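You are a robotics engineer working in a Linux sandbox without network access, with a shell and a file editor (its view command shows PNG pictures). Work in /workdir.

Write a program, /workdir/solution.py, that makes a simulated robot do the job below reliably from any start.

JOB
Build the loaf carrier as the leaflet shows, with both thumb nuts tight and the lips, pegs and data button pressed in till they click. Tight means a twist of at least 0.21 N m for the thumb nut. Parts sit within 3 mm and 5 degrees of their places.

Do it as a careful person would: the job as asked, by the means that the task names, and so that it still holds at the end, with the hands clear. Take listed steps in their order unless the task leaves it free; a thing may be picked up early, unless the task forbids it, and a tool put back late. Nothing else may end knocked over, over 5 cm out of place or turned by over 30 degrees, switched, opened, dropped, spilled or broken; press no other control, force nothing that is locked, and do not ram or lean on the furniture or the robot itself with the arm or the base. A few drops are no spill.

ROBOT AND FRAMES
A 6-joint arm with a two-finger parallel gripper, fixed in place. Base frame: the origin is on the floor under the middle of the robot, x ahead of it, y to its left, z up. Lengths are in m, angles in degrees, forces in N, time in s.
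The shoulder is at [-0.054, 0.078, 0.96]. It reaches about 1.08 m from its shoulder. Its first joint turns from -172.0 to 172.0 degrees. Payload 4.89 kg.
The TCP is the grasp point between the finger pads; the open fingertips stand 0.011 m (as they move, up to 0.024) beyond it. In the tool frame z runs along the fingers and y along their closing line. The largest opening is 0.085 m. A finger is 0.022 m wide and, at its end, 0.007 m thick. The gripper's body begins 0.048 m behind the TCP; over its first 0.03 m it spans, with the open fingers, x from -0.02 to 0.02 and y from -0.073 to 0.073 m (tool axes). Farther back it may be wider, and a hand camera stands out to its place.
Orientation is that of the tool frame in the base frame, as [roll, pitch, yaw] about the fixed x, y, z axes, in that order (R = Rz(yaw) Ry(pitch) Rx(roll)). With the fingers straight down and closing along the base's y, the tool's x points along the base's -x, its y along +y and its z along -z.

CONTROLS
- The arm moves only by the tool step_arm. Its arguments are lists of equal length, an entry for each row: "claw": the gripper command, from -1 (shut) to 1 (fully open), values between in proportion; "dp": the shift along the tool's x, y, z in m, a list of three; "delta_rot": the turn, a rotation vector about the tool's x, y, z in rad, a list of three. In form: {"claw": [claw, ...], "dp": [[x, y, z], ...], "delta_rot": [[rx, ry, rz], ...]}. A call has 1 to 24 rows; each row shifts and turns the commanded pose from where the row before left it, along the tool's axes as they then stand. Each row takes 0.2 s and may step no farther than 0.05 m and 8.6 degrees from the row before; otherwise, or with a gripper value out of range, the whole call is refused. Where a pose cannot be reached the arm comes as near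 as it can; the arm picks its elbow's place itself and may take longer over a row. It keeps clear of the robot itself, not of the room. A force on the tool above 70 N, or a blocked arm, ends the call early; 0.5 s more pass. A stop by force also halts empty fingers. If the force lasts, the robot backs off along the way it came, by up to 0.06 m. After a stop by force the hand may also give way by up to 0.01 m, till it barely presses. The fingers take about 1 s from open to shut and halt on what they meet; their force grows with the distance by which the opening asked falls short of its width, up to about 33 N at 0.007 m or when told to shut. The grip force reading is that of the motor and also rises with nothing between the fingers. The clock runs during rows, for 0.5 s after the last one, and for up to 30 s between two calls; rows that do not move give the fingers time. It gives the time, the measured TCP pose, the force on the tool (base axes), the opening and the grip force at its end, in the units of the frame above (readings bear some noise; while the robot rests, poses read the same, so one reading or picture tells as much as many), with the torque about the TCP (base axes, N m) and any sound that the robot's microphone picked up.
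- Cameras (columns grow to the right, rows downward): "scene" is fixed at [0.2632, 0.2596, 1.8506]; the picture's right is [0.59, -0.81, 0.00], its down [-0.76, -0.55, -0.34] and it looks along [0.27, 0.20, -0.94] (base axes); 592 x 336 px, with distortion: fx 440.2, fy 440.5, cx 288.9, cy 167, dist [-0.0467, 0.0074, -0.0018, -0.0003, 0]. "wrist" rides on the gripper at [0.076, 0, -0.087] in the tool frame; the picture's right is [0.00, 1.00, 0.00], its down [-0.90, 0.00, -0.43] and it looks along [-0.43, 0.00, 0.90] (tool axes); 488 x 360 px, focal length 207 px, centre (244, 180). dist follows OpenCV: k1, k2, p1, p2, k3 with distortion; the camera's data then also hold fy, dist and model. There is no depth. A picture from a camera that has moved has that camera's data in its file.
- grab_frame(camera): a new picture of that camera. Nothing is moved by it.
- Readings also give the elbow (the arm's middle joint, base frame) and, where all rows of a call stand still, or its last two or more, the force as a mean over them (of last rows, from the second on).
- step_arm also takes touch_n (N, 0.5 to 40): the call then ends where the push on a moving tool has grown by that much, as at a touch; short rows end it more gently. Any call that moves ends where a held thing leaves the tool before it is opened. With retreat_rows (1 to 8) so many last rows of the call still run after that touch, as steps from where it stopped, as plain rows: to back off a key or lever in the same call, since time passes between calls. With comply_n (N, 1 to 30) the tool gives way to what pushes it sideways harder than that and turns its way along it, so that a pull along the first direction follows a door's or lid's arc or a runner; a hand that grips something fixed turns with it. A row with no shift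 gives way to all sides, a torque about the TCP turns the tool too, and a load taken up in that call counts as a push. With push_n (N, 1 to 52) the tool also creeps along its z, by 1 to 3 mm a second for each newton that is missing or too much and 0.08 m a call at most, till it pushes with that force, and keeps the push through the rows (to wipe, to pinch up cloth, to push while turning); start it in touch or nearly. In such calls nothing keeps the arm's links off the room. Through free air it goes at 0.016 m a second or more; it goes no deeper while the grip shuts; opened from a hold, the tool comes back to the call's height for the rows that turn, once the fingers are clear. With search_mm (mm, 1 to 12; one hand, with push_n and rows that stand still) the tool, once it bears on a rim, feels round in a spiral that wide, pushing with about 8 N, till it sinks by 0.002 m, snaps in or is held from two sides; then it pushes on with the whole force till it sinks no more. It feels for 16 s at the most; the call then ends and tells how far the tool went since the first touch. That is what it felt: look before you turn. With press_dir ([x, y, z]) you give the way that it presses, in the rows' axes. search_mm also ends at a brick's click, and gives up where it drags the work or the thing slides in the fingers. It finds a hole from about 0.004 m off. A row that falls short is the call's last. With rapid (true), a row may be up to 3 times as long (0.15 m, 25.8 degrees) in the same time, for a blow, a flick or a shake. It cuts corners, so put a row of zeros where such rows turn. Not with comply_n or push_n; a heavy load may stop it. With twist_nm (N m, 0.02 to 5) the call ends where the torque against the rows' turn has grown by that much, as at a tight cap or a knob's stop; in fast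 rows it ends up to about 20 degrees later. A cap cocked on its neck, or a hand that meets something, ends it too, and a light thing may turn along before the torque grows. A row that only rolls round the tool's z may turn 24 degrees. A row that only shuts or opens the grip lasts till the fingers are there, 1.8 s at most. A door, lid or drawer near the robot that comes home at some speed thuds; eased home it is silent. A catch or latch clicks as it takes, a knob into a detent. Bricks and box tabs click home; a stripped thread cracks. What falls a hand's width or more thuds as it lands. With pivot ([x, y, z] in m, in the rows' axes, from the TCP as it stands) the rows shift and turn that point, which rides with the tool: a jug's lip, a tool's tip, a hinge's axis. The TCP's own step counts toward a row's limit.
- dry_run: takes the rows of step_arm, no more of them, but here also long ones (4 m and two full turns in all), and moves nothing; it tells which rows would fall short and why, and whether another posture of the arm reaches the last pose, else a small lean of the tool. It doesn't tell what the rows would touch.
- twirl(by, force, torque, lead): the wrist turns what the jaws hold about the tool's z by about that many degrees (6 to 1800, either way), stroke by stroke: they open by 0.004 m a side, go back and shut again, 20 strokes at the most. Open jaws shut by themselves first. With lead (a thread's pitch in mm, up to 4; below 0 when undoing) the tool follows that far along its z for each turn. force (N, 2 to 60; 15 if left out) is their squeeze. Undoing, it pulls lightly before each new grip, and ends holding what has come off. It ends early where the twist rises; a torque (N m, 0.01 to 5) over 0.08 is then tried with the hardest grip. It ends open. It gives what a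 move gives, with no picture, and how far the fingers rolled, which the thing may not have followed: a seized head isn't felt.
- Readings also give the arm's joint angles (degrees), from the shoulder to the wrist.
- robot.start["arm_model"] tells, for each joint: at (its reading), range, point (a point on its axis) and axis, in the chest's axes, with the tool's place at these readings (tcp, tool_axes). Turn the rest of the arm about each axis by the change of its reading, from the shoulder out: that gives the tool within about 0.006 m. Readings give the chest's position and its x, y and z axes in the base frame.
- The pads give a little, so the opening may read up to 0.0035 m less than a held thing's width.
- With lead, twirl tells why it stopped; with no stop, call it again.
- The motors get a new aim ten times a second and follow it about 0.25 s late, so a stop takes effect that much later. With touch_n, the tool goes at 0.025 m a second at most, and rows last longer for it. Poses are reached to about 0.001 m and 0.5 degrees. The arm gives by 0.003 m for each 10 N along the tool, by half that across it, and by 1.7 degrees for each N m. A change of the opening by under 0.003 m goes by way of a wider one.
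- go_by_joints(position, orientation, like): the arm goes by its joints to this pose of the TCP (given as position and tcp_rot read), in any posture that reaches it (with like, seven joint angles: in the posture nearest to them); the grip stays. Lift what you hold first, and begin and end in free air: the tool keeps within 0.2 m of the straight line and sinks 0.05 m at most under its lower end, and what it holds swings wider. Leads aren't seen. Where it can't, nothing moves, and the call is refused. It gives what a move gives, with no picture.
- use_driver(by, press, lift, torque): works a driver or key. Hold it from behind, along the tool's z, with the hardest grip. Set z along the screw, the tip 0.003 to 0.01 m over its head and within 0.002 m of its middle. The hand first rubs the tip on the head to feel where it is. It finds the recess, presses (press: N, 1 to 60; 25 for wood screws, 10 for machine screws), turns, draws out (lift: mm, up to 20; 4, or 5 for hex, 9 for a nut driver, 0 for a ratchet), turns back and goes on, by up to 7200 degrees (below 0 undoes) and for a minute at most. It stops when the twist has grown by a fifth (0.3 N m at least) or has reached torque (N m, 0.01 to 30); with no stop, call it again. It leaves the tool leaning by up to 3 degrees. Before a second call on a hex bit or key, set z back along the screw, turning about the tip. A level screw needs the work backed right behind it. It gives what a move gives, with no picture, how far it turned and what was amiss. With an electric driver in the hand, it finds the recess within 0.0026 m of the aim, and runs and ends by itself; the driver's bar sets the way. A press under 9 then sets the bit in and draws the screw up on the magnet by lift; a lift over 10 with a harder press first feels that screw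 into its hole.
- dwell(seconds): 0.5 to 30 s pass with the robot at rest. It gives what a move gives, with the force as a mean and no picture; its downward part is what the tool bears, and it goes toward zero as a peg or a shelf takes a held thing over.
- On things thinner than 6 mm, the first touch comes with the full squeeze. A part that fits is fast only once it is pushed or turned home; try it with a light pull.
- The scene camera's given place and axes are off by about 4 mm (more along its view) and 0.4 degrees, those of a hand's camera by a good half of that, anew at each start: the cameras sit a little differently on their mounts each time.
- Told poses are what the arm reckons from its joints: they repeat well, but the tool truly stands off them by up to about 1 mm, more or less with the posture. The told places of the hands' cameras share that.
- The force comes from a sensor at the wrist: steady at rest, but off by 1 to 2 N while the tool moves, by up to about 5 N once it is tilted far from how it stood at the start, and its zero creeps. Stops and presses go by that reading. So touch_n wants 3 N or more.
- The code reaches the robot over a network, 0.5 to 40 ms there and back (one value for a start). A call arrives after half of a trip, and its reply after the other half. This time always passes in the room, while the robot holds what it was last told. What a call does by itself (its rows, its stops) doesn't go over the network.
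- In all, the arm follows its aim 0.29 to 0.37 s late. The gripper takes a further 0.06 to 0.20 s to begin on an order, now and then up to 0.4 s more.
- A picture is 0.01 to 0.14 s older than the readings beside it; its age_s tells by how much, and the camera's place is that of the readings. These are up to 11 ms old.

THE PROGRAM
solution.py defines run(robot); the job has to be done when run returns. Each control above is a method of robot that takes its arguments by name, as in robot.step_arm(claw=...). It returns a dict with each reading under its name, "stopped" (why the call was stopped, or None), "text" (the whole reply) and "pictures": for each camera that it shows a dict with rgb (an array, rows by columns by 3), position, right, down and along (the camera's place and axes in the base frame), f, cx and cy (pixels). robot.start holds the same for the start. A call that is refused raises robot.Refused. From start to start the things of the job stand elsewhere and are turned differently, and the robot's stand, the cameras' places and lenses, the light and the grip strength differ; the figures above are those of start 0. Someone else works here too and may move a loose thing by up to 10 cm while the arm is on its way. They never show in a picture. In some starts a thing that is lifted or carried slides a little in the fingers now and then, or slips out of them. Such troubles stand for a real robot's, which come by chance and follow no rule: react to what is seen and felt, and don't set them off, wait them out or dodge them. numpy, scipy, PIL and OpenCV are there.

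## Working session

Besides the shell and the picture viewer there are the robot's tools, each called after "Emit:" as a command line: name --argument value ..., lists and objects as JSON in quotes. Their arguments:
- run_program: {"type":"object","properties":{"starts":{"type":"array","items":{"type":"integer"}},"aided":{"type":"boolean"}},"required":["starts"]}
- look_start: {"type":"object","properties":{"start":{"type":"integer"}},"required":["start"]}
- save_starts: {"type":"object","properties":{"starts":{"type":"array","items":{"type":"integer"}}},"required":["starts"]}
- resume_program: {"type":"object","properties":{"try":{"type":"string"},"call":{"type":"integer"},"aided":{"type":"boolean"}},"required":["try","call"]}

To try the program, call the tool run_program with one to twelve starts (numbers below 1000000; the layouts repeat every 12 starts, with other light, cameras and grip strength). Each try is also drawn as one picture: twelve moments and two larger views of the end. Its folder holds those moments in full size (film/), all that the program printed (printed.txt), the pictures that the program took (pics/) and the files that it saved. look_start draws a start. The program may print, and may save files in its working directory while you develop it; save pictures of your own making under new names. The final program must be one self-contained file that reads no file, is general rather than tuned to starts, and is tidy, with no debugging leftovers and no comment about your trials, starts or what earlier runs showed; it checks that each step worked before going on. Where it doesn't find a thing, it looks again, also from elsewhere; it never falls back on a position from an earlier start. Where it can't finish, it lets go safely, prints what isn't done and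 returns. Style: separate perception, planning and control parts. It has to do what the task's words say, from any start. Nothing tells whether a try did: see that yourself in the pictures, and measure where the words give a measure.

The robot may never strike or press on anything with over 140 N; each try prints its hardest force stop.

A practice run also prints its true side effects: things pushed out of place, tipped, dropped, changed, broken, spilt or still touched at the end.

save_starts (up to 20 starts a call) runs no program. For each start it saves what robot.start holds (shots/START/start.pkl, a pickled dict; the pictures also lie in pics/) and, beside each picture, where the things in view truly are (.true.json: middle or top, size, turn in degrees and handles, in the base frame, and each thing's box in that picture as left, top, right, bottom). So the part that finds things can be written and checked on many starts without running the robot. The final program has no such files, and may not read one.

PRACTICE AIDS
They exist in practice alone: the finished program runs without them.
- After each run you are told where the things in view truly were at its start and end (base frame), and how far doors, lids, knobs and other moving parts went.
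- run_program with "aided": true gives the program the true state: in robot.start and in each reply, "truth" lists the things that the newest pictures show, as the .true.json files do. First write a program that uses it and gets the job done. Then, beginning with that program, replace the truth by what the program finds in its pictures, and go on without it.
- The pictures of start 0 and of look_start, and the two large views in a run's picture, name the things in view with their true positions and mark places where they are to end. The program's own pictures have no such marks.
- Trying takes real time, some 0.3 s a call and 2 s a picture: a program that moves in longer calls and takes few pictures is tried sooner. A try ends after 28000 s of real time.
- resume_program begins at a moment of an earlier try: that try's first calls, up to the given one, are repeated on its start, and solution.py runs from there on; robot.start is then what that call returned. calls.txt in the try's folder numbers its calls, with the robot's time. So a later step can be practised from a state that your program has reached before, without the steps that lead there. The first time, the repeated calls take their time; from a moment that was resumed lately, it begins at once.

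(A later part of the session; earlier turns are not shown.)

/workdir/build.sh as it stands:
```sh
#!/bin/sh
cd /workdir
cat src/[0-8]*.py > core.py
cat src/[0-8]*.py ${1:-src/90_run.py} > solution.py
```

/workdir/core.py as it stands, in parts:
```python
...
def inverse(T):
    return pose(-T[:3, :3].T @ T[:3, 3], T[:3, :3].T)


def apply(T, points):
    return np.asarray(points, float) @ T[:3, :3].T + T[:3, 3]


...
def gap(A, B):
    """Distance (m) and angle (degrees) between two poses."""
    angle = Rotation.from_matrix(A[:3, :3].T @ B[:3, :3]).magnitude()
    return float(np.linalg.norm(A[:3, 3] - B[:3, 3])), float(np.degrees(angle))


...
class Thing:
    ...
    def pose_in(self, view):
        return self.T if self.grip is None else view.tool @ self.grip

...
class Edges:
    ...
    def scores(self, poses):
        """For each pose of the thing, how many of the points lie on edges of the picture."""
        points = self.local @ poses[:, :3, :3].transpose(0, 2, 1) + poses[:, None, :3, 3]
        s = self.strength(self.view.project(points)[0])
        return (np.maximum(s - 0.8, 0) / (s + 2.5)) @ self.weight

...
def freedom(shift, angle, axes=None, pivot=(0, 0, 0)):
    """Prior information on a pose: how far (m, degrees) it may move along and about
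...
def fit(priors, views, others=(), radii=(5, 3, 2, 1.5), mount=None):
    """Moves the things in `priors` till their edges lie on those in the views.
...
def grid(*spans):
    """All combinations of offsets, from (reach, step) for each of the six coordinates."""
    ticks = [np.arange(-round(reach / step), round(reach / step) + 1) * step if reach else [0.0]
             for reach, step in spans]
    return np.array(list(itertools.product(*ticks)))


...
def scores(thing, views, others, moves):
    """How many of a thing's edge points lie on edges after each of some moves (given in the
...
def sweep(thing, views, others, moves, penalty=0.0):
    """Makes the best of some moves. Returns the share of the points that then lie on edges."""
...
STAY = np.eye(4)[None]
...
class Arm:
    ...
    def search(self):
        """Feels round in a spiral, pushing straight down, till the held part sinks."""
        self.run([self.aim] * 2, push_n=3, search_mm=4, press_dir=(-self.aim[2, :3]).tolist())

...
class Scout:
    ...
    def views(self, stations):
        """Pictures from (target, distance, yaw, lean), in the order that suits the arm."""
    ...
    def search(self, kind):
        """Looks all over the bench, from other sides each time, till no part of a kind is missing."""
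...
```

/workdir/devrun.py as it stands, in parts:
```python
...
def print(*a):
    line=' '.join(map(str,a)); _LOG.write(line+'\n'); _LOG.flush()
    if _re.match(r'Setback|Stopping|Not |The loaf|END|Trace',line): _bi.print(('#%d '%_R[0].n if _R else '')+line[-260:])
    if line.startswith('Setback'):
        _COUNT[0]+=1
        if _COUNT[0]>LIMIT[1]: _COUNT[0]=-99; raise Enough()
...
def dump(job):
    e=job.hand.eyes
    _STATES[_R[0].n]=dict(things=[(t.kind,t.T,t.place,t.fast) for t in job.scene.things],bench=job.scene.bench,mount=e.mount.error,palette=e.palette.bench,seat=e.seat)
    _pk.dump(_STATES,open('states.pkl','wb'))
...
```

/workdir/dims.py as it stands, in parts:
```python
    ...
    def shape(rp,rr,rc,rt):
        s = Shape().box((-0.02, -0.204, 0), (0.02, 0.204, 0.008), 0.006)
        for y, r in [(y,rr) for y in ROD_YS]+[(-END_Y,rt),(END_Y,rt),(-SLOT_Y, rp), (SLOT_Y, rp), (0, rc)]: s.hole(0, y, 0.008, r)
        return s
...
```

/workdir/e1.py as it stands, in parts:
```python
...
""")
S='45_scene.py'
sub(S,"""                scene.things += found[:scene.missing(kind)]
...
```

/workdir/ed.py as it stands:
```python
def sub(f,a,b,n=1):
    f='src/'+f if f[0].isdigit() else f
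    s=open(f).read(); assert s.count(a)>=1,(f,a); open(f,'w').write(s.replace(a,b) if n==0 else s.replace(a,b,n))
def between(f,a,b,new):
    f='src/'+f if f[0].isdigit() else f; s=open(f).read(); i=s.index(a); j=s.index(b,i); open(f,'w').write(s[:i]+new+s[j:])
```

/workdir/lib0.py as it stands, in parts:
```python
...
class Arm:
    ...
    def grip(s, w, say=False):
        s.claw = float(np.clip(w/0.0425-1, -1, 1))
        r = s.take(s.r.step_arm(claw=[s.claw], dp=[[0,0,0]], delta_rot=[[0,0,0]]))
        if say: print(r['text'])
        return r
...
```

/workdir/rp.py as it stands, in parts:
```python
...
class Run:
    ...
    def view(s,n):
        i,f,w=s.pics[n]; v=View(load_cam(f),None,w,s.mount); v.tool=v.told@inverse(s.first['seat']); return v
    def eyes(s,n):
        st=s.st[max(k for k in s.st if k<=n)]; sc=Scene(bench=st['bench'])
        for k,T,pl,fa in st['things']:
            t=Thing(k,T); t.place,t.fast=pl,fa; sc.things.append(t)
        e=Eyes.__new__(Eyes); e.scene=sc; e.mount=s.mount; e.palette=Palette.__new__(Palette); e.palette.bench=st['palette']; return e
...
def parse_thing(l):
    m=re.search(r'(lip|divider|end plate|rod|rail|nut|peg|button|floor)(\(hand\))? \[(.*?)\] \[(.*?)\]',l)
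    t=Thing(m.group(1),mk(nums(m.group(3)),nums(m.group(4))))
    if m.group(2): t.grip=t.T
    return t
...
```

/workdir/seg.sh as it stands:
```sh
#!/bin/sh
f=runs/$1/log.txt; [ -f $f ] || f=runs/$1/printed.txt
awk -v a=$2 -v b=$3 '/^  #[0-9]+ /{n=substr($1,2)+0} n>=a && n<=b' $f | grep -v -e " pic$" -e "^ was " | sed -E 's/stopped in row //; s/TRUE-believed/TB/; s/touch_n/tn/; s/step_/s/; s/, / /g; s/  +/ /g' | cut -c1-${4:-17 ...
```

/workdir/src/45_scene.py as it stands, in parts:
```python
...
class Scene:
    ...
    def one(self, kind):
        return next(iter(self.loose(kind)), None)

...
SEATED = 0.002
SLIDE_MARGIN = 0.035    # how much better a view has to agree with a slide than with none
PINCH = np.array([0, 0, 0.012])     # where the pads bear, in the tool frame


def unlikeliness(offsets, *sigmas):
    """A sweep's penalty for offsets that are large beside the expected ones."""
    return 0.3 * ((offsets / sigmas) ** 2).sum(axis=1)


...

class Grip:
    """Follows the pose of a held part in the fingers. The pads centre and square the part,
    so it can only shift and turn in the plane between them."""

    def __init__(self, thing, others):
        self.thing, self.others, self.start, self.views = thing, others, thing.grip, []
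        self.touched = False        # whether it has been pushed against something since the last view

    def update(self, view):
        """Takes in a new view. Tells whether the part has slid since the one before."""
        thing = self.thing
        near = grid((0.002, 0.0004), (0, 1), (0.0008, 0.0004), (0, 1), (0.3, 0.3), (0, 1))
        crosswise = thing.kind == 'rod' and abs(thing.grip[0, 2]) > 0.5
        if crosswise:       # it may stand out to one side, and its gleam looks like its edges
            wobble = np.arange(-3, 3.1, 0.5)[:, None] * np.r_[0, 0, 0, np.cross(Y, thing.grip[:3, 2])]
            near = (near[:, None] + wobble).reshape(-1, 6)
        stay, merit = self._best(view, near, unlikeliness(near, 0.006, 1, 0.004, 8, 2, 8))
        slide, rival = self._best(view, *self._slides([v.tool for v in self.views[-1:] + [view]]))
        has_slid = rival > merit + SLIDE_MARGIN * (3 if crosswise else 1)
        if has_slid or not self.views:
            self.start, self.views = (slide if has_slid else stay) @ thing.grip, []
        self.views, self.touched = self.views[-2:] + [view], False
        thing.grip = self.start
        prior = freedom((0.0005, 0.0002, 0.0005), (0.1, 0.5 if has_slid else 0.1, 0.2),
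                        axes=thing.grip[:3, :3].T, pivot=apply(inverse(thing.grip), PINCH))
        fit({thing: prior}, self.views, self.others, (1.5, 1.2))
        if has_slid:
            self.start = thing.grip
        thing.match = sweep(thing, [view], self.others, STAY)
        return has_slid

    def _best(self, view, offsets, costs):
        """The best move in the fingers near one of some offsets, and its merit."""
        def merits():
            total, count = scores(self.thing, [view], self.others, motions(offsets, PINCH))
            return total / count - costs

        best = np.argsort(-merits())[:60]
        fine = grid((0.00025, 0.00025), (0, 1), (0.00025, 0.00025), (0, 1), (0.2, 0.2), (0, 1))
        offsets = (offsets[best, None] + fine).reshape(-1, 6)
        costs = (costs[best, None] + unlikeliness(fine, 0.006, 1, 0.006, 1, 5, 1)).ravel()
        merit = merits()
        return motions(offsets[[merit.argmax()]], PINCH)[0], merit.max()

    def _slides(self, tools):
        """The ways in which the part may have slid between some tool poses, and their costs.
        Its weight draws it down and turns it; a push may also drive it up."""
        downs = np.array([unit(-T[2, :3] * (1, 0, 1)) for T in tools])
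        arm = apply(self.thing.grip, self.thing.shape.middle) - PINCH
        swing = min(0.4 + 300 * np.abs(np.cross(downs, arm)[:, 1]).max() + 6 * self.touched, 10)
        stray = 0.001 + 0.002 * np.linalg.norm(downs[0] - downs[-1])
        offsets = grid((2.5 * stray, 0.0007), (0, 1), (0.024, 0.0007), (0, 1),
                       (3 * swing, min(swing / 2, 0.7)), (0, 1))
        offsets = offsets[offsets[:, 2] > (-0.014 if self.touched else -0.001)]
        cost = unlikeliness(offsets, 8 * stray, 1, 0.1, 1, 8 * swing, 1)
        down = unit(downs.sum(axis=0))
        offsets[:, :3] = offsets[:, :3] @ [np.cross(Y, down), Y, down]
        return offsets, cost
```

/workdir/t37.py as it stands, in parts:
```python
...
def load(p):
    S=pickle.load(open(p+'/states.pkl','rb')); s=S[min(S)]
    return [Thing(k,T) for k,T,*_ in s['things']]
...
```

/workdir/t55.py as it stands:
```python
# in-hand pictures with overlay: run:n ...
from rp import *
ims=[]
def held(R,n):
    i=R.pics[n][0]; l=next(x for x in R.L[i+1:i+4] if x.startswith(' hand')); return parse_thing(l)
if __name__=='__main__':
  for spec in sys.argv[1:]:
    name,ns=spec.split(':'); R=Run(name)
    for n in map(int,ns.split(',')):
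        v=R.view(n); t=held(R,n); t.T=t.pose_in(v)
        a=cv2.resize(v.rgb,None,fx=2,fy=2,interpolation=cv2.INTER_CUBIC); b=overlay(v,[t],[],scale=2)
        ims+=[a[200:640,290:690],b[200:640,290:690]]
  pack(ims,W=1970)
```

```bash
cd /workdir; python t55.py 033_start228:406,408 032_start224:427 033_start230:346,349,351; ./seg.sh 033_start230 338 362 230
```

```text
 floor 0.70 floor [643.9 424.9 756.4] [0. 0. 1.5] m0.00 TB [1.1 0.1 0.1] yaw -89.0 tilt 0
 height 0.0 rod [685.7 586.1 756.4] [0. 0. 1.5] m0.69 TB [ 1.3 -0.1 0.6] yaw -89.0 tilt 0
== t646 #338 CARRY rod [663.7 133.6 774.1] [-180. 77.3 -43.4] m0.55 -> floor cost 3.6 lean 7 open 28
 #339 t651 s24 [693.8 103.9 797.3] [-180.0 -70.5 136.4] F[-0.1 1.3 -1.9] T[0.08 0.15 0.06] w28.4 
 #340 t653 s3 [693.8 103.7 791.2] [180.0 -70.5 136.5] F[-0.3 1.6 -2.1] T[0.13 0.17 0.08] w28.4 
 track rod [580.1 212.6 748.5] [ -0. 77.3 -41.5] m0.56 TB [-4.5 5.8 -4.3] yaw -142.0 tilt 101
 #342 t654 s2 [688.2 115.8 787.1] [179.9 -70.5 138.5] F[-0.2 0.3 -2.0] T[0.17 0.15 -0.02] w28.4 
 #343 t656 s7 tn=8 [664.2 137.7 775.7] [-180.0 -70.5 138.5] F[-0.3 1.0 -2.3] T[0.16 0.18 0.02] w28.4 
 #344 t657 s1 [664.2 137.7 775.7] [-180.0 -70.5 138.5] F[-0.2 1.8 -1.7] T[0.12 0.15 0.06] w11.9 
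 #345 t659 s6 [664.4 137.5 793.1] [-180.0 -70.5 138.5] F[-0.2 1.5 -2.9] T[0.11 0.2 0.07] w11.9 
 hand slid=True rod(hand) [-43.9 0.1 111.2] [-180. 21.3 180. ] m0.47 TB [-13. 13.3 22.1] yaw -143.0 tilt 101
 #347 t665 s24 [ 693.1 265.4 1053.8] [-179.9 -21.2 -88.6] F[-1.4 -1.0 -0.2] T[0.16 -0.17 0.08] w11.9 
 #348 t667 s7 [693.4 266.7 909.1] [-179.7 -21.6 -88.7] F[-1.6 -0.1 8.5] T[0.01 -0.18 0.12] w11.6 
 hand slid=True rod(hand) [-90.7 0.1 93.6] [-180. 42.7 180. ] m0.23 TB [ 1.2 33.9 -27.9] yaw -58.0 tilt 0
 floor 0.57 floor [643. 425.2 756.4] [0. 0. 1.5] m0.00 TB [ 2. -0.2 0.1] yaw -89.0 tilt 0
 #350 t670 s5 [692.6 262.8 914.8] [179.7 -42.1 -88.4] F[-2.3 -3.1 -0.9] T[0.29 -0.23 0.22] w11.6 
 hand slid=False rod(hand) [-90.8 0.1 93.4] [180. 42.7 180. ] m0.26 TB [ 1.5 62.5 -27.2] yaw -58.0 tilt 0
 floor 0.56 floor [644. 425.5 756.4] [0. 0. 1.4] m0.00 TB [ 1. -0.5 0.1] yaw -89.0 tilt 0
 #352 t672 s4 tn=7 [694.1 263.3 902. ] [-179.9 -43.0 -88.7] F[-2.7 -2.7 0.4] T[0.35 -0.24 0.27] w11.6 
 #353 t673 s2 [694.1 263.3 902. ] [-179.9 -43.0 -88.7] F[-2.7 -2.2 0.9] T[0.37 -0.25 0.28] w11.6 
 #354 t674 s2 [694.1 263.1 902.8] [179.9 -42.5 -88.6] F[-2.7 -3.1 -0.5] T[0.36 -0.25 0.27] w11.6 
 lined [-0. 0.3 -0.2] 0.26
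 #355 t675 s11 tn=7 [694.7 264.4 900.6] [-179.9 -42.8 -88.7] F[-2.7 -0.7 0.8] T[0.31 -0.28 0.29] w11.6 5: touch 
 left 14.0
 #356 t678 s11 tn=10 [694.2 264.3 883.4] [-179.8 -43.3 -88.7] F[-2.7 2.7 6.2] T[0.14 -0.27 0.3] w11.6 
 left -3.2
 #357 t680 s1 [694. 264.6 883. ] [-179.8 -43.3 -88.7] F[-2.9 -3.2 0.3] T[0.36 -0.26 0.28] w19.1 
 #358 t682 s6 [693.8 292.3 913.4] [180.0 -42.8 -88.5] F[-2.4 -3.6 -0.5] T[0.33 -0.22 0.24] w19.1 
 floor 0.66 floor [644. 425.3 756.4] [0. 0. 1.3] m0.00 TB [ 1. -0.3 0.1] yaw -89.0 tilt 0
 height None rod [693.6 266.4 756.4] [0. 0. 1.3] m0.12 TB [-0.6 63.6 0.6] yaw -56.0 tilt 0
Setback: the rod is not seen in its place.
== t682 #359 REVIEW [694. 266. 814.]
== t682 #359 LOCATE_FLOOR
 #360 t686 s17 [710.4 426.6 992.5] [-180.0 -6.2 -178.6] F[-0.4 -0.1 0.0] T[0.01 -0.06 0.0] w84.8 
 #362 t689 s9 [632.3 305.3 943.5] [179.9 18.9 -178.8] F[0.7 -0.2 0.0] T[0.03 0.13 0.02] w84.8 
```

View /workdir/v/a.png

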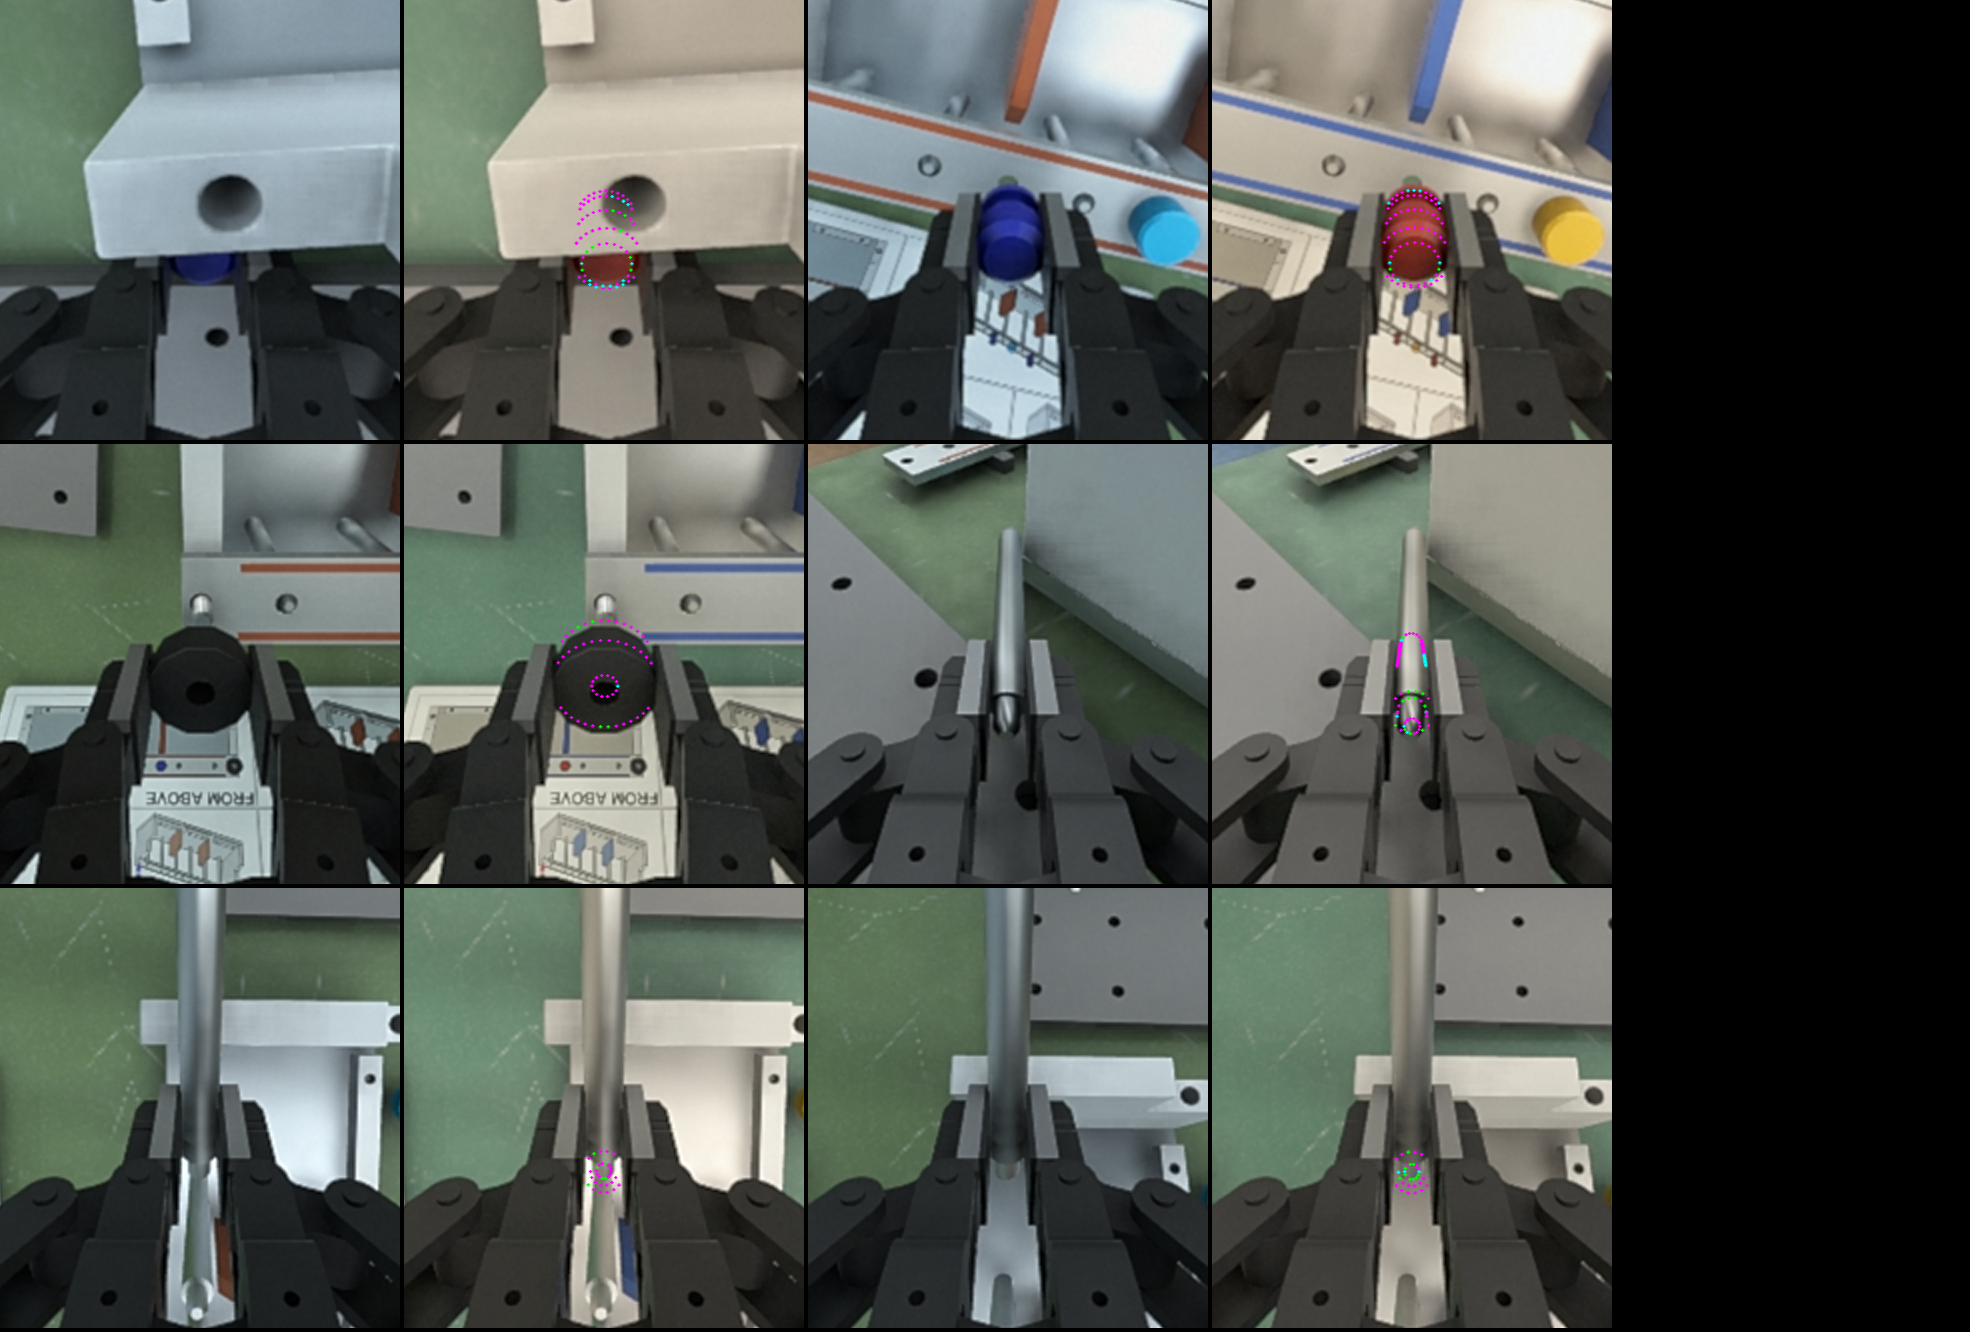

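```bash
cd /workdir; cat > t57.py <<'EOF'
# visible edge counts for in-hand views: before/after slides, and hidden share
from rp import *
import collections
rows=[]
for d in sorted(glob.glob('runs/03[0-3]*')):
    name=os.path.basename(d)
    try: R=Run(name)
    except Exception as e: print(name,e); continue
    for n,(i,f,w) in R.pics.items():
        ls=R.L[i+1:i+3]
        if len(ls)<2 or not ls[0].startswith(' was') or not ls[1].startswith(' hand'): continue
        a,b=parse_thing(ls[0]),parse_thing(ls[1]); slid='slid=True' in ls[1]; m=float(re.search(r' m(\d\.\d+)',ls[1]).group(1))
        v=R.view(n); e=R.eyes(n)
        a.T=a.pose_in(v)
        th=e.scene.things
        c=[t for t in th if t.kind==a.kind and t.place is None]
        others=[t for t in th if t.kind!=a.kind or t.place is not None]
        ta,ca=scores(a,[v],others,STAY); tw,cw=scores(a,[v],(),STAY); tb,cb=scores(b,[v],others,STAY)
        dT=gap(a.grip,b.grip)
        rows.append((name,n,a.kind,slid,m,float(ta[0]),ca,cw,float(tb[0]),cb,np.linalg.norm(apply(a.grip,a.shape.middle)-apply(b.grip,a.shape.middle))*1000,dT[1]))
pickle.dump(rows,open('/tmp/rows.pkl','wb'))
EOF
time python t57.py; python - <<'EOF'
import pickle,numpy as np
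rows=pickle.load(open('/tmp/rows.pkl','rb'))
print(len(rows))
for k in sorted({r[2] for r in rows}):
    a=np.array([(r[6],r[6]/r[7]) for r in rows if r[2]==k]); print(k,len(a),np.percentile(a[:,0],[0,1,5,50]).round(),np.percentile(a[:,1],[0,1,5,50]).round(2))
print('hidden')
for r in rows:
    if r[6]<0.6*r[7] or r[6]<12: print(r[0],r[1],r[2],r[3],r[4],'seen %.0f of %.0f'%(r[6],r[7]),'moved %.1f %.1f'%r[10:12])
print('slides')
for r in sorted([r for r in rows if r[3]],key=lambda r:r[9]/r[6])[:25]: print(r[0],r[1],r[2],r[4],'before %.0f/%.0f after %.0f/%.0f'%(r[5],r[6],r[8],r[9]),'moved %.1f %.1f'%r[10:12])
EOF
```

```text
1827
button 79 [19. 19. 53. 87.] [1. 1. 1. 1.]
divider 191 [33. 35. 45. 54.] [0.94 1.   1.   1.  ]
end plate 224 [ 53.  53.  55. 123.] [0.84 0.86 0.97 1.  ]
lip 307 [ 1.  3. 70. 85.] [0.01 0.07 1.   1.  ]
nut 206 [75. 77. 84. 88.] [1. 1. 1. 1.]
peg 180 [11. 25. 56. 81.] [0.19 0.43 1.   1.  ]
rail 94 [134. 138. 145. 158.] [0.85 0.89 0.92 1.  ]
rod 546 [42. 57. 67. 70.] [0.8  0.82 1.   1.  ]
hidden
030_start134 99 lip False 0.0 seen 1 of 88 moved 0.0 0.0
031_start204 405 peg False 0.72 seen 20 of 57 moved 1.0 0.0
031_start206 76 lip False 0.0 seen 1 of 87 moved 0.0 0.0
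032_start216 400 peg False 0.67 seen 26 of 57 moved 1.1 0.2
032_start218 75 lip False 0.0 seen 1 of 88 moved 0.0 0.0
033_start228 406 peg True 0.56 seen 11 of 59 moved 5.6 1.4
033_start230 73 lip False 0.0 seen 1 of 88 moved 0.0 0.0
slides
030_start141 731 rod 0.44 before 17/79 after 7/15 moved 38.0 18.8
033_start239 167 end plate 0.75 before 35/191 after 73/97 moved 3.3 0.9
031_start210 252 end plate 0.63 before 50/100 after 36/57 moved 4.1 2.0
030_start141 705 rod 0.33 before 34/83 after 18/59 moved 23.1 21.6
033_start230 349 rod 0.23 before 19/59 after 10/42 moved 29.2 21.4
033_start228 406 peg 0.56 before 4/11 after 5/9 moved 5.6 1.4
030_start141 701 rod 0.3 before 30/81 after 19/62 moved 27.5 23.9
031_start206 44 lip 0.67 before 27/91 after 52/77 moved 3.4 5.9
033_start233 274 rod 0.68 before 27/71 after 42/61 moved 17.6 5.6
032_start221 181 end plate 0.82 before 49/150 after 110/133 moved 19.0 0.6
030_start141 660 rod 0.33 before 18/72 after 22/64 moved 16.8 9.4
030_start132 550 rod 0.56 before 26/70 after 35/62 moved 19.8 0.8
032_start224 214 end plate 0.65 before 38/132 after 78/119 moved 1.9 3.0
033_start230 346 rod 0.47 before 18/68 after 28/62 moved 28.0 28.1
031_start214 50 lip 0.84 before 45/91 after 70/83 moved 1.9 1.6
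033_start239 192 rod 0.52 before 34/72 after 35/65 moved 5.0 0.1
031_start210 239 end plate 0.78 before 21/97 after 70/91 moved 3.7 5.3
030_start133 85 lip 0.82 before 37/79 after 61/74 moved 4.3 0.9
031_start213 128 divider 0.84 before 27/54 after 42/51 moved 6.9 0.6
033_start228 391 peg 0.69 before 14/72 after 46/68 moved 4.2 0.5
031_start211 183 divider 0.76 before 24/54 after 38/51 moved 11.7 0.1
032_start218 142 divider 0.78 before 55/87 after 64/83 moved 2.9 0.7
031_start212 138 divider 0.81 before 25/53 after 41/51 moved 9.3 0.1
031_start211 150 divider 0.79 before 30/54 after 41/52 moved 6.4 0.2
030_start132 499 end plate 0.82 before 58/99 after 78/95 moved 3.5 0.8
real	0m55.621s
user	0m48.339s
sys	0m5.347s
```

```bash
cd /workdir; python - <<'EOF'
import pickle,numpy as np
rows=pickle.load(open('/tmp/rows.pkl','rb'))
for r in [r for r in rows if r[3] and r[11]>4]: print(r[0],r[1],r[2],r[4],'before %.0f/%.0f after %.0f/%.0f'%(r[5],r[6],r[8],r[9]),'moved %.1f %.1f'%r[10:12])
print(sum(r[3] for r in rows))
print('low')
for r in sorted(rows,key=lambda r:r[4])[:32]: print(r[0],r[1],r[2],r[3],r[4],'before %.0f/%.0f after %.0f/%.0f'%(r[5],r[6],r[8],r[9]),'moved %.1f %.1f'%r[10:12])
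EOF
python t55.py 030_start141:660,701,705,731 033_start233:274; grep -n "CARRY\|Setback" runs/030_start141/log.txt | cut -c1-170 | tail -32
```

```text
030_start132 110 lip 0.85 before 19/38 after 34/40 moved 2.2 8.3
030_start132 589 rod 0.39 before 12/50 after 33/87 moved 14.0 16.5
030_start141 660 rod 0.33 before 18/72 after 22/64 moved 16.8 9.4
030_start141 697 rod 0.52 before 36/79 after 40/76 moved 23.0 10.0
030_start141 699 rod 0.36 before 31/76 after 30/81 moved 14.2 11.2
030_start141 701 rod 0.3 before 30/81 after 19/62 moved 27.5 23.9
030_start141 703 rod 0.36 before 19/62 after 30/83 moved 27.1 25.0
030_start141 705 rod 0.33 before 34/83 after 18/59 moved 23.1 21.6
030_start141 708 rod 0.43 before 20/59 after 35/80 moved 23.9 20.9
030_start141 731 rod 0.44 before 17/79 after 7/15 moved 38.0 18.8
030_start141 733 rod 0.38 before 17/60 after 33/86 moved 3.6 8.5
030_start141 735 rod 0.44 before 29/86 after 37/85 moved 11.3 4.2
031_start206 44 lip 0.67 before 27/91 after 52/77 moved 3.4 5.9
031_start210 239 end plate 0.78 before 21/97 after 70/91 moved 3.7 5.3
031_start212 189 end plate 0.85 before 26/98 after 81/96 moved 1.4 5.6
032_start225 475 peg 0.63 before 29/74 after 66/105 moved 2.7 14.0
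033_start229 192 end plate 0.79 before 26/55 after 44/56 moved 6.3 6.7
033_start230 346 rod 0.47 before 18/68 after 28/62 moved 28.0 28.1
033_start230 349 rod 0.23 before 19/59 after 10/42 moved 29.2 21.4
033_start233 274 rod 0.68 before 27/71 after 42/61 moved 17.6 5.6
033_start234 180 end plate 0.84 before 28/53 after 44/53 moved 4.0 5.4
033_start234 337 rail 0.74 before 42/134 after 123/168 moved 0.4 5.6
96
low
030_start134 99 lip False 0.0 before 0/1 after 0/1 moved 0.0 0.0
031_start206 76 lip False 0.0 before 0/1 after 0/1 moved 0.0 0.0
032_start218 75 lip False 0.0 before 0/1 after 0/1 moved 0.0 0.0
033_start230 73 lip False 0.0 before 0/1 after 0/1 moved 0.0 0.0
032_start224 427 nut False 0.06 before 4/84 after 4/84 moved 0.0 0.0
033_start228 408 peg False 0.12 before 7/57 after 7/57 moved 0.2 0.0
033_start230 349 rod True 0.23 before 19/59 after 10/42 moved 29.2 21.4
033_start230 351 rod False 0.26 before 11/42 after 11/42 moved 0.2 0.0
031_start210 442 nut False 0.28 before 26/89 after 25/90 moved 0.1 0.0
030_start141 701 rod True 0.3 before 30/81 after 19/62 moved 27.5 23.9
031_start207 302 rod False 0.31 before 19/67 after 22/67 moved 0.1 0.1
030_start141 660 rod True 0.33 before 18/72 after 22/64 moved 16.8 9.4
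030_start141 705 rod True 0.33 before 34/83 after 18/59 moved 23.1 21.6
030_start141 259 rod False 0.34 before 25/67 after 23/70 moved 0.1 0.1
032_start218 246 rod False 0.34 before 21/67 after 21/67 moved 0.1 0.0
030_start141 699 rod True 0.36 before 31/76 after 30/81 moved 14.2 11.2
030_start141 703 rod True 0.36 before 19/62 after 30/83 moved 27.1 25.0
032_start219 429 peg False 0.36 before 28/85 after 29/85 moved 0.2 0.0
030_start141 733 rod True 0.38 before 17/60 after 33/86 moved 3.6 8.5
031_start206 237 rod False 0.38 before 27/69 after 27/69 moved 0.0 0.0
032_start219 250 rod False 0.38 before 26/68 after 26/68 moved 0.0 0.0
032_start225 274 rod False 0.38 before 25/70 after 27/70 moved 0.1 0.1
032_start225 290 rod False 0.38 before 26/70 after 26/70 moved 0.1 0.0
032_start227 195 rod False 0.38 before 26/70 after 26/70 moved 0.1 0.0
033_start239 222 rod False 0.38 before 28/70 after 27/71 moved 0.4 0.3
030_start132 589 rod True 0.39 before 12/50 after 33/87 moved 14.0 16.5
031_start205 279 rod False 0.39 before 29/71 after 29/71 moved 0.0 0.0
031_start210 440 nut True 0.39 before 15/88 after 34/89 moved 7.0 0.3
032_start222 248 rod False 0.39 before 30/69 after 27/69 moved 0.3 0.0
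030_start140 396 rod False 0.4 before 24/67 after 27/67 moved 0.1 0.0
031_start211 307 rod False 0.4 before 28/68 after 28/68 moved 0.0 0.0
032_start227 227 rod False 0.4 before 28/70 after 28/70 moved 0.1 0.0
614:Setback: a part has slipped in the fingers.
628:== t750 #374 CARRY rod [ 700.3 -113.3  745.9] [  -0.3   90.  -103.1] m0.54 -> rod rack cost 10.8 lean 70 open 22
653:== t798 #390 CARRY rod [ 565.3 -276.9  755.8] [  0.  -0. -30.] m0.74 -> floor cost 0.1 lean 0 open 28
688:Setback: the rod could not be taken where it lay.
710:Setback: the rod could not be taken where it lay.
731:Setback: the rod could not be taken where it lay.
896:Setback: the rod could not be taken where it lay.
917:Setback: the rod could not be taken where it lay.
938:Setback: the rod could not be taken where it lay.
1018:== t1550 #653 CARRY rod [615.7 -50.8 778.2] [-179.9   90.   -49.8] m0.51 -> rod rack cost 9.8 lean 70 open 18
1029:Setback: the rod cannot be put down as it is held.
1036:Setback: the rod has been put down unsteadily.
1053:== t1597 #674 CARRY nut [ 618.9 -119.9  739.4] [ 0. -0.  0.] m0.58 -> bench cost 3.4 lean 15 open 48
1078:== t1627 #690 CARRY rod [ 645.5 -123.4  746. ] [ 5.1 90.   0. ] m0.62 -> rod rack cost 8.3 lean 55 open 28
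1105:Setback: the rod keeps moving in the fingers.
1124:Setback: the rod is not seen as it was put.
1137:== t1684 #724 CARRY rod [ 472.6 -193.8  761.9] [42.5 90.   0. ] m0.55 -> rod rack cost 8.3 lean 55 open 28
1170:Setback: the rod is not seen as it was put.
1172:== t1718 #744 CARRY rail [406.  125.5 751.7] [-0.  0. -0.] m0.96 -> floor cost 0.3 lean 0 open 56
1186:Setback: a part has slipped in the fingers.
1214:Setback: the rail could not be taken where it lay.
1244:Setback: the rail could not be taken where it lay.
1266:== t1864 #809 CARRY rail [476.3 118.9 739.3] [ 0.  -0.  -0.9] m0.91 -> floor cost 5.3 lean 0 open 46
1311:== t1914 #838 CARRY nut [ 766.9 -321.6  740. ] [  0.   0. -30.] m0.82 -> floor cost 0.0 lean 0 open 48
1340:== t1946 #856 CARRY nut [ 743.9 -226.9  758. ] [ 180.   -0. -180.] m0.70 -> bench cost 11.5 lean 150 open 48
1364:== t1972 #871 CARRY nut [ 750.4 -234.3  755.6] [  1.6 -90.  -93.2] m0.67 -> bench cost 3.9 lean 55 open 48
1368:Setback: the nut does not look as expected.
1381:== t1990 #881 CARRY nut [ 749.9 -232.2  754.8] [-89.6  90.    0. ] m0.53 -> bench cost 3.9 lean 55 open 48
1411:== t2021 #900 CARRY nut [ 748.8 -226.   740. ] [  0.  -0. -90.] m0.83 -> floor cost 0.0 lean 0 open 48
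1439:== t2049 #917 CARRY button [ 396.1 -126.8  746.6] [-0. -0. -0.] m0.83 -> floor cost 0.4 lean 0 open 40
1468:== t2075 #934 CARRY peg [ 494.7 -363.6  746.9] [0. 0. 0.] m0.80 -> floor cost 0.0 lean 0 open 36
1482:Setback: a part has slipped in the fingers.
```

View /workdir/v/a.png

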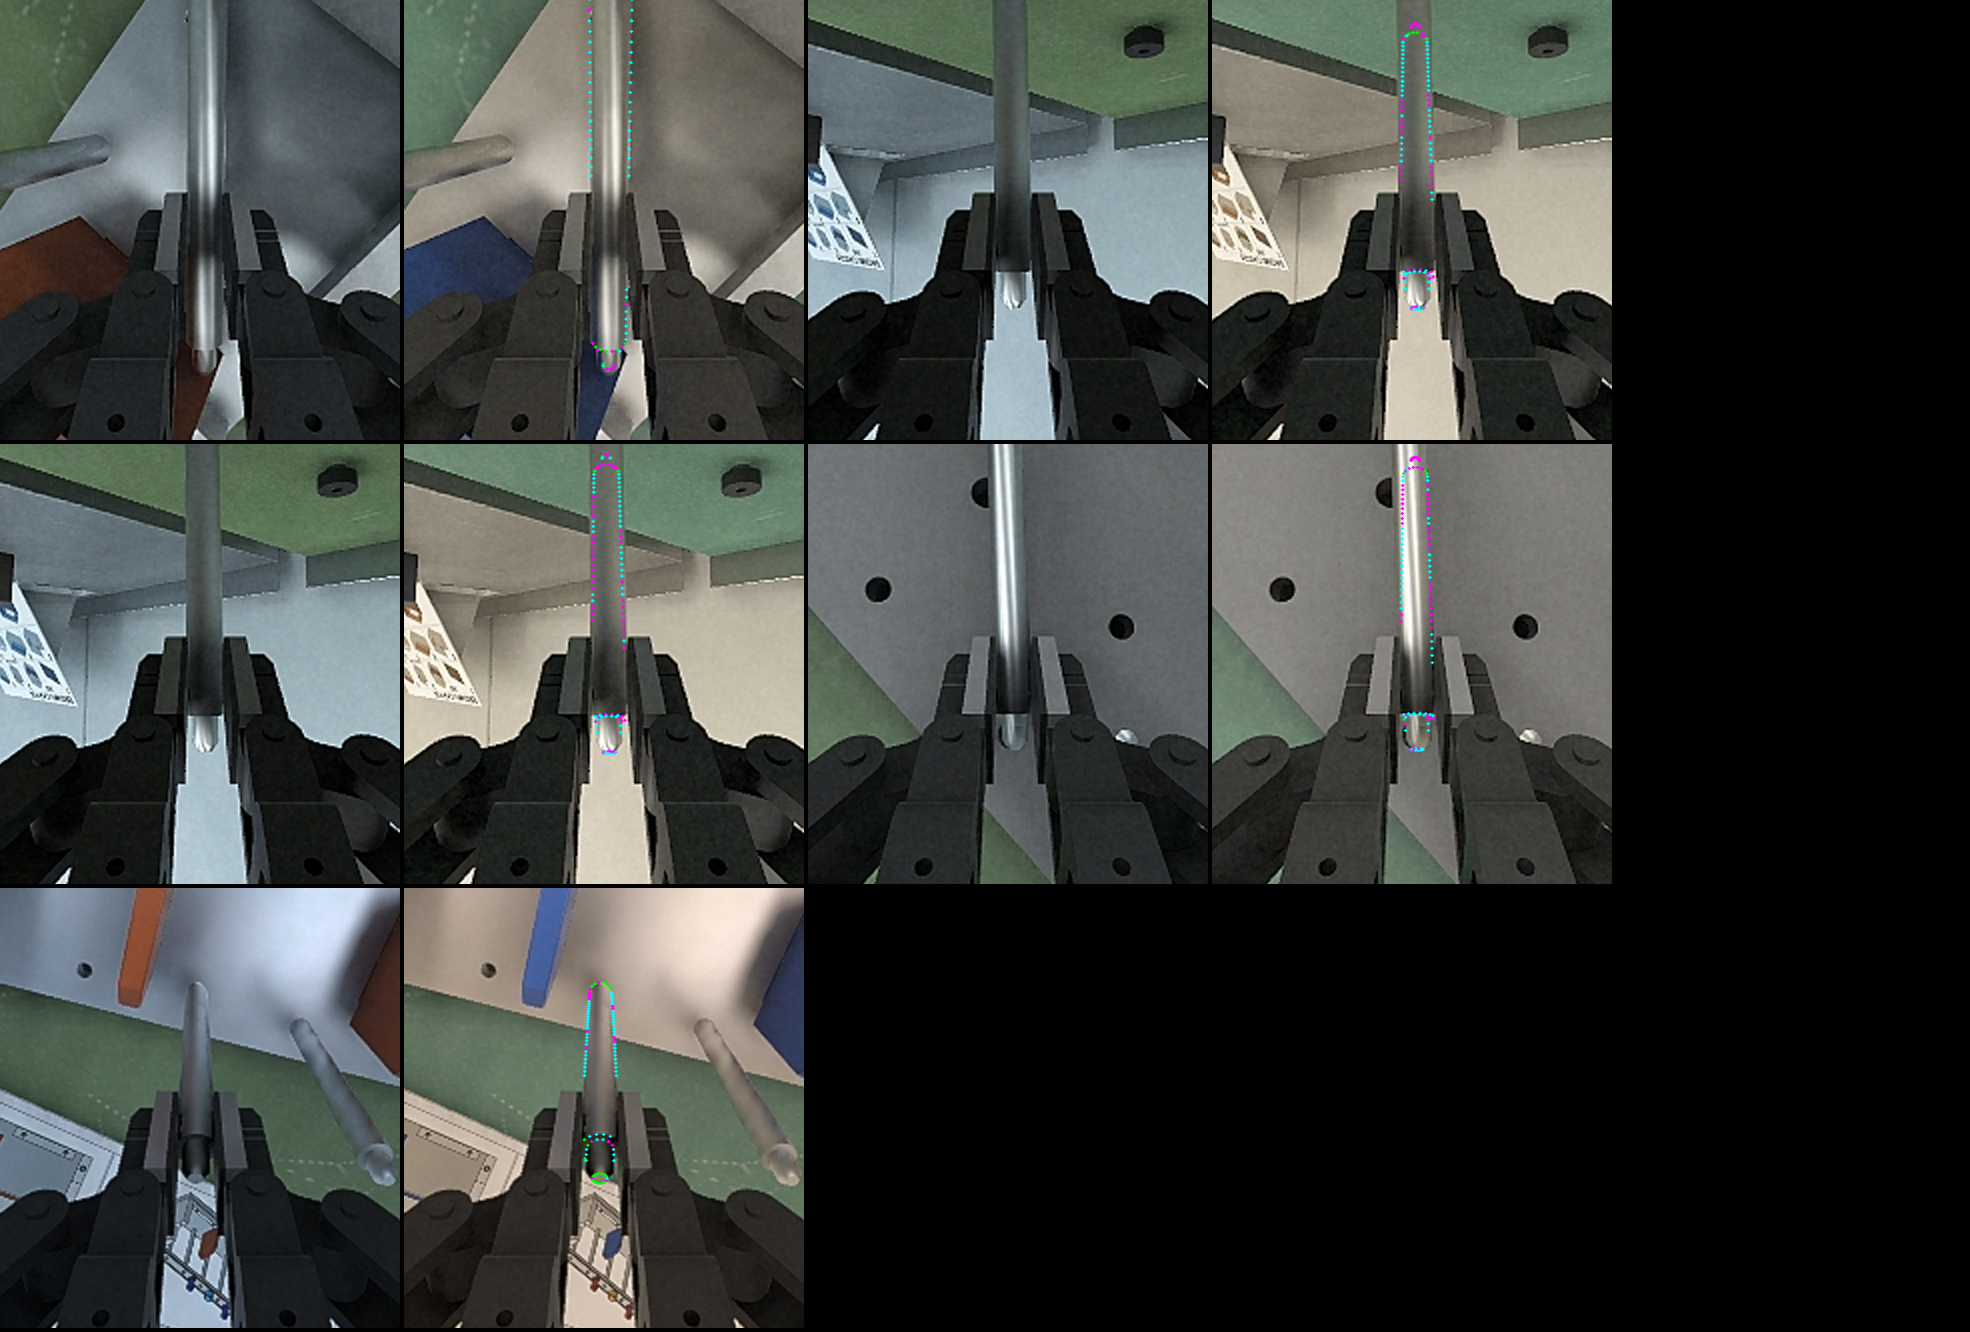

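```bash
cd /workdir; cp -r src src_bak10; python - <<'EOF'
from ed import *
between('45_scene.py','class Grip:','    def _best(self, view','''class Grip:
    """Follows the pose of a held part in the fingers. The pads centre and square the part,
    so it can only shift and turn in the plane between them."""

    def __init__(self, thing, others):
        self.thing, self.others, self.start, self.views = thing, others, thing.grip, []
        self.touched = False        # whether it has been pushed against something since the last view
        self.match = 1.0

    def update(self, view):
        """Takes in a new view, unless other things hide most of the part in it."""
        thing = self.thing
        seen, whole = (scores(thing, [view], others, STAY)[1] for others in (self.others, ()))
        if seen < 0.3 * whole:
            return
        move, has_slid = self._likeliest(view)
        if has_slid or not self.views:
            self.start, self.views = move @ thing.grip, []
        self.views, self.touched = self.views[-2:] + [view], False
        thing.grip = self.start
        prior = freedom((0.0005, 0.0002, 0.0005), (0.1, 0.5 if has_slid else 0.1, 0.2),
                        axes=thing.grip[:3, :3].T, pivot=apply(inverse(thing.grip), PINCH))
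        fit({thing: prior}, self.views, self.others, (1.5, 1.2))
        if has_slid:
            self.start = thing.grip
        self.match = sweep(thing, [view], self.others, STAY)

    def _likeliest(self, view):
        """The move in the fingers that a view speaks for, and whether it is more than a slight one."""
        thing = self.thing
        near = grid((0.002, 0.0004), (0, 1), (0.0008, 0.0004), (0, 1), (0.3, 0.3), (0, 1))
        crosswise = thing.kind == 'rod' and abs(thing.grip[0, 2]) > 0.5
        if crosswise:       # it may stand out to one side, and its gleam looks like its edges
            wobble = np.arange(-3, 3.1, 0.5)[:, None] * np.r_[0, 0, 0, np.cross(Y, thing.grip[:3, 2])]
            near = (near[:, None] + wobble).reshape(-1, 6)
        wide = grid((0.009, 0.0009), (0, 1), (0.012, 0.0008), (0, 1), (6, 1), (0, 1))
        moves, merits = zip(
            self._best(view, near, unlikeliness(near, 0.006, 1, 0.004, 8, 2, 8)),
            self._best(view, *self._slides([v.tool for v in self.views[-1:] + [view]])),
            self._best(view, wide, unlikeliness(wide, 0.04, 1, 0.04, 1, 30, 1)))
        self.merits = merits
        best = np.argmax(np.array(merits) - (0, SLIDE_MARGIN * (3 if crosswise else 1), JUMP_MARGIN))
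        return moves[best], best > 0

''')
sub('45_scene.py',"""        swing = min(0.4 + 300 * np.abs(np.cross(downs, arm)[:, 1]).max() + 6 * self.touched, 10)
""","""        swing = min(0.4 + 300 * np.abs(np.cross(downs, arm)[:, 1]).max() + 6 * self.touched,
                    2.5 if self.thing.kind == 'rod' and not self.touched else 10)
""")
sub('45_scene.py',"""SLIDE_MARGIN = 0.035    # how much better a view has to agree with a slide than with none
""","""SLIDE_MARGIN = 0.035    # how much better a view has to agree with a slide than with none
JUMP_MARGIN = 0.2       # and with a move that the part's weight does not account for
""")
EOF
sed -n '/^class Grip/,$p' src/45_scene.py | head -70; ./build.sh devrun.py
cat > t58.py <<'EOF'
# three in-hand hypotheses on all logged views
from rp import *
rows=[]; part=int(sys.argv[1])
for d in sorted(glob.glob('runs/03[0-3]*'))[part::2]:
    name=os.path.basename(d); R=Run(name); prev=None
    for n,(i,f,w) in R.pics.items():
        ls=R.L[i+1:i+3]
        if len(ls)<2 or not ls[0].startswith(' was') or not ls[1].startswith(' hand'): prev=None; continue
        a,b=parse_thing(ls[0]),parse_thing(ls[1]); slid='slid=True' in ls[1]; m=float(re.search(r' m(\d\.\d+)',ls[1]).group(1))
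        v=R.view(n); th=R.eyes(n).scene.things
        others=[t for t in th if t.kind!=a.kind or t.place is not None]
        g=Grip(a,others); g.merits=(0,0,0); g.views=[prev] if prev else []; g0=a.grip
        g.update(v); prev=v
        mid=lambda G: apply(G,a.shape.middle)
        rows.append((name,n,a.kind,slid,m,g.match,np.round(g.merits,2),np.linalg.norm(mid(a.grip)-mid(b.grip))*1000,gap(a.grip,b.grip)[1],a.grip))
pickle.dump(rows,open(f'/tmp/rows{part}.pkl','wb'))
EOF
export OMP_NUM_THREADS=1 OPENBLAS_NUM_THREADS=1; time (python t58.py 0 & python t58.py 1; wait)
```

```text
class Grip:
    """Follows the pose of a held part in the fingers. The pads centre and square the part,
    so it can only shift and turn in the plane between them."""

    def __init__(self, thing, others):
        self.thing, self.others, self.start, self.views = thing, others, thing.grip, []
        self.touched = False        # whether it has been pushed against something since the last view
        self.match = 1.0

    def update(self, view):
        """Takes in a new view, unless other things hide most of the part in it."""
        thing = self.thing
        seen, whole = (scores(thing, [view], others, STAY)[1] for others in (self.others, ()))
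        if seen < 0.3 * whole:
            return
        move, has_slid = self._likeliest(view)
        if has_slid or not self.views:
            self.start, self.views = move @ thing.grip, []
        self.views, self.touched = self.views[-2:] + [view], False
        thing.grip = self.start
        prior = freedom((0.0005, 0.0002, 0.0005), (0.1, 0.5 if has_slid else 0.1, 0.2),
                        axes=thing.grip[:3, :3].T, pivot=apply(inverse(thing.grip), PINCH))
        fit({thing: prior}, self.views, self.others, (1.5, 1.2))
        if has_slid:
            self.start = thing.grip
        self.match = sweep(thing, [view], self.others, STAY)

    def _likeliest(self, view):
        """The move in the fingers that a view speaks for, and whether it is more than a slight one."""
        thing = self.thing
        near = grid((0.002, 0.0004), (0, 1), (0.0008, 0.0004), (0, 1), (0.3, 0.3), (0, 1))
        crosswise = thing.kind == 'rod' and abs(thing.grip[0, 2]) > 0.5
        if crosswise:       # it may stand out to one side, and its gleam looks like its edges
            wobble = np.arange(-3, 3.1, 0.5)[:, None] * np.r_[0, 0, 0, np.cross(Y, thing.grip[:3, 2])]
            near = (near[:, None] + wobble).reshape(-1, 6)
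        wide = grid((0.009, 0.0009), (0, 1), (0.012, 0.0008), (0, 1), (6, 1), (0, 1))
        moves, merits = zip(
            self._best(view, near, unlikeliness(near, 0.006, 1, 0.004, 8, 2, 8)),
            self._best(view, *self._slides([v.tool for v in self.views[-1:] + [view]])),
            self._best(view, wide, unlikeliness(wide, 0.04, 1, 0.04, 1, 30, 1)))
        self.merits = merits
        best = np.argmax(np.array(merits) - (0, SLIDE_MARGIN * (3 if crosswise else 1), JUMP_MARGIN))
        return moves[best], best > 0

    def _best(self, view, offsets, costs):
        """The best move in the fingers near one of some offsets, and its merit."""
        def merits():
            total, count = scores(self.thing, [view], self.others, motions(offsets, PINCH))
            return total / count - costs

        best = np.argsort(-merits())[:60]
        fine = grid((0.00025, 0.00025), (0, 1), (0.00025, 0.00025), (0, 1), (0.2, 0.2), (0, 1))
        offsets = (offsets[best, None] + fine).reshape(-1, 6)
        costs = (costs[best, None] + unlikeliness(fine, 0.006, 1, 0.006, 1, 5, 1)).ravel()
        merit = merits()
        return motions(offsets[[merit.argmax()]], PINCH)[0], merit.max()

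    def _slides(self, tools):
        """The ways in which the part may have slid between some tool poses, and their costs.
        Its weight draws it down and turns it; a push may also drive it up."""
        downs = np.array([unit(-T[2, :3] * (1, 0, 1)) for T in tools])
        arm = apply(self.thing.grip, self.thing.shape.middle) - PINCH
        swing = min(0.4 + 300 * np.abs(np.cross(downs, arm)[:, 1]).max() + 6 * self.touched,
                    2.5 if self.thing.kind == 'rod' and not self.touched else 10)
        stray = 0.001 + 0.002 * np.linalg.norm(downs[0] - downs[-1])
        offsets = grid((2.5 * stray, 0.0007), (0, 1), (0.024, 0.0007), (0, 1),
                       (3 * swing, min(swing / 2, 0.7)), (0, 1))
        offsets = offsets[offsets[:, 2] > (-0.014 if self.touched else -0.001)]
        cost = unlikeliness(offsets, 8 * stray, 1, 0.1, 1, 8 * swing, 1)
        down = unit(downs.sum(axis=0))
real	7m17.424s
user	12m29.646s
sys	1m36.196s
```

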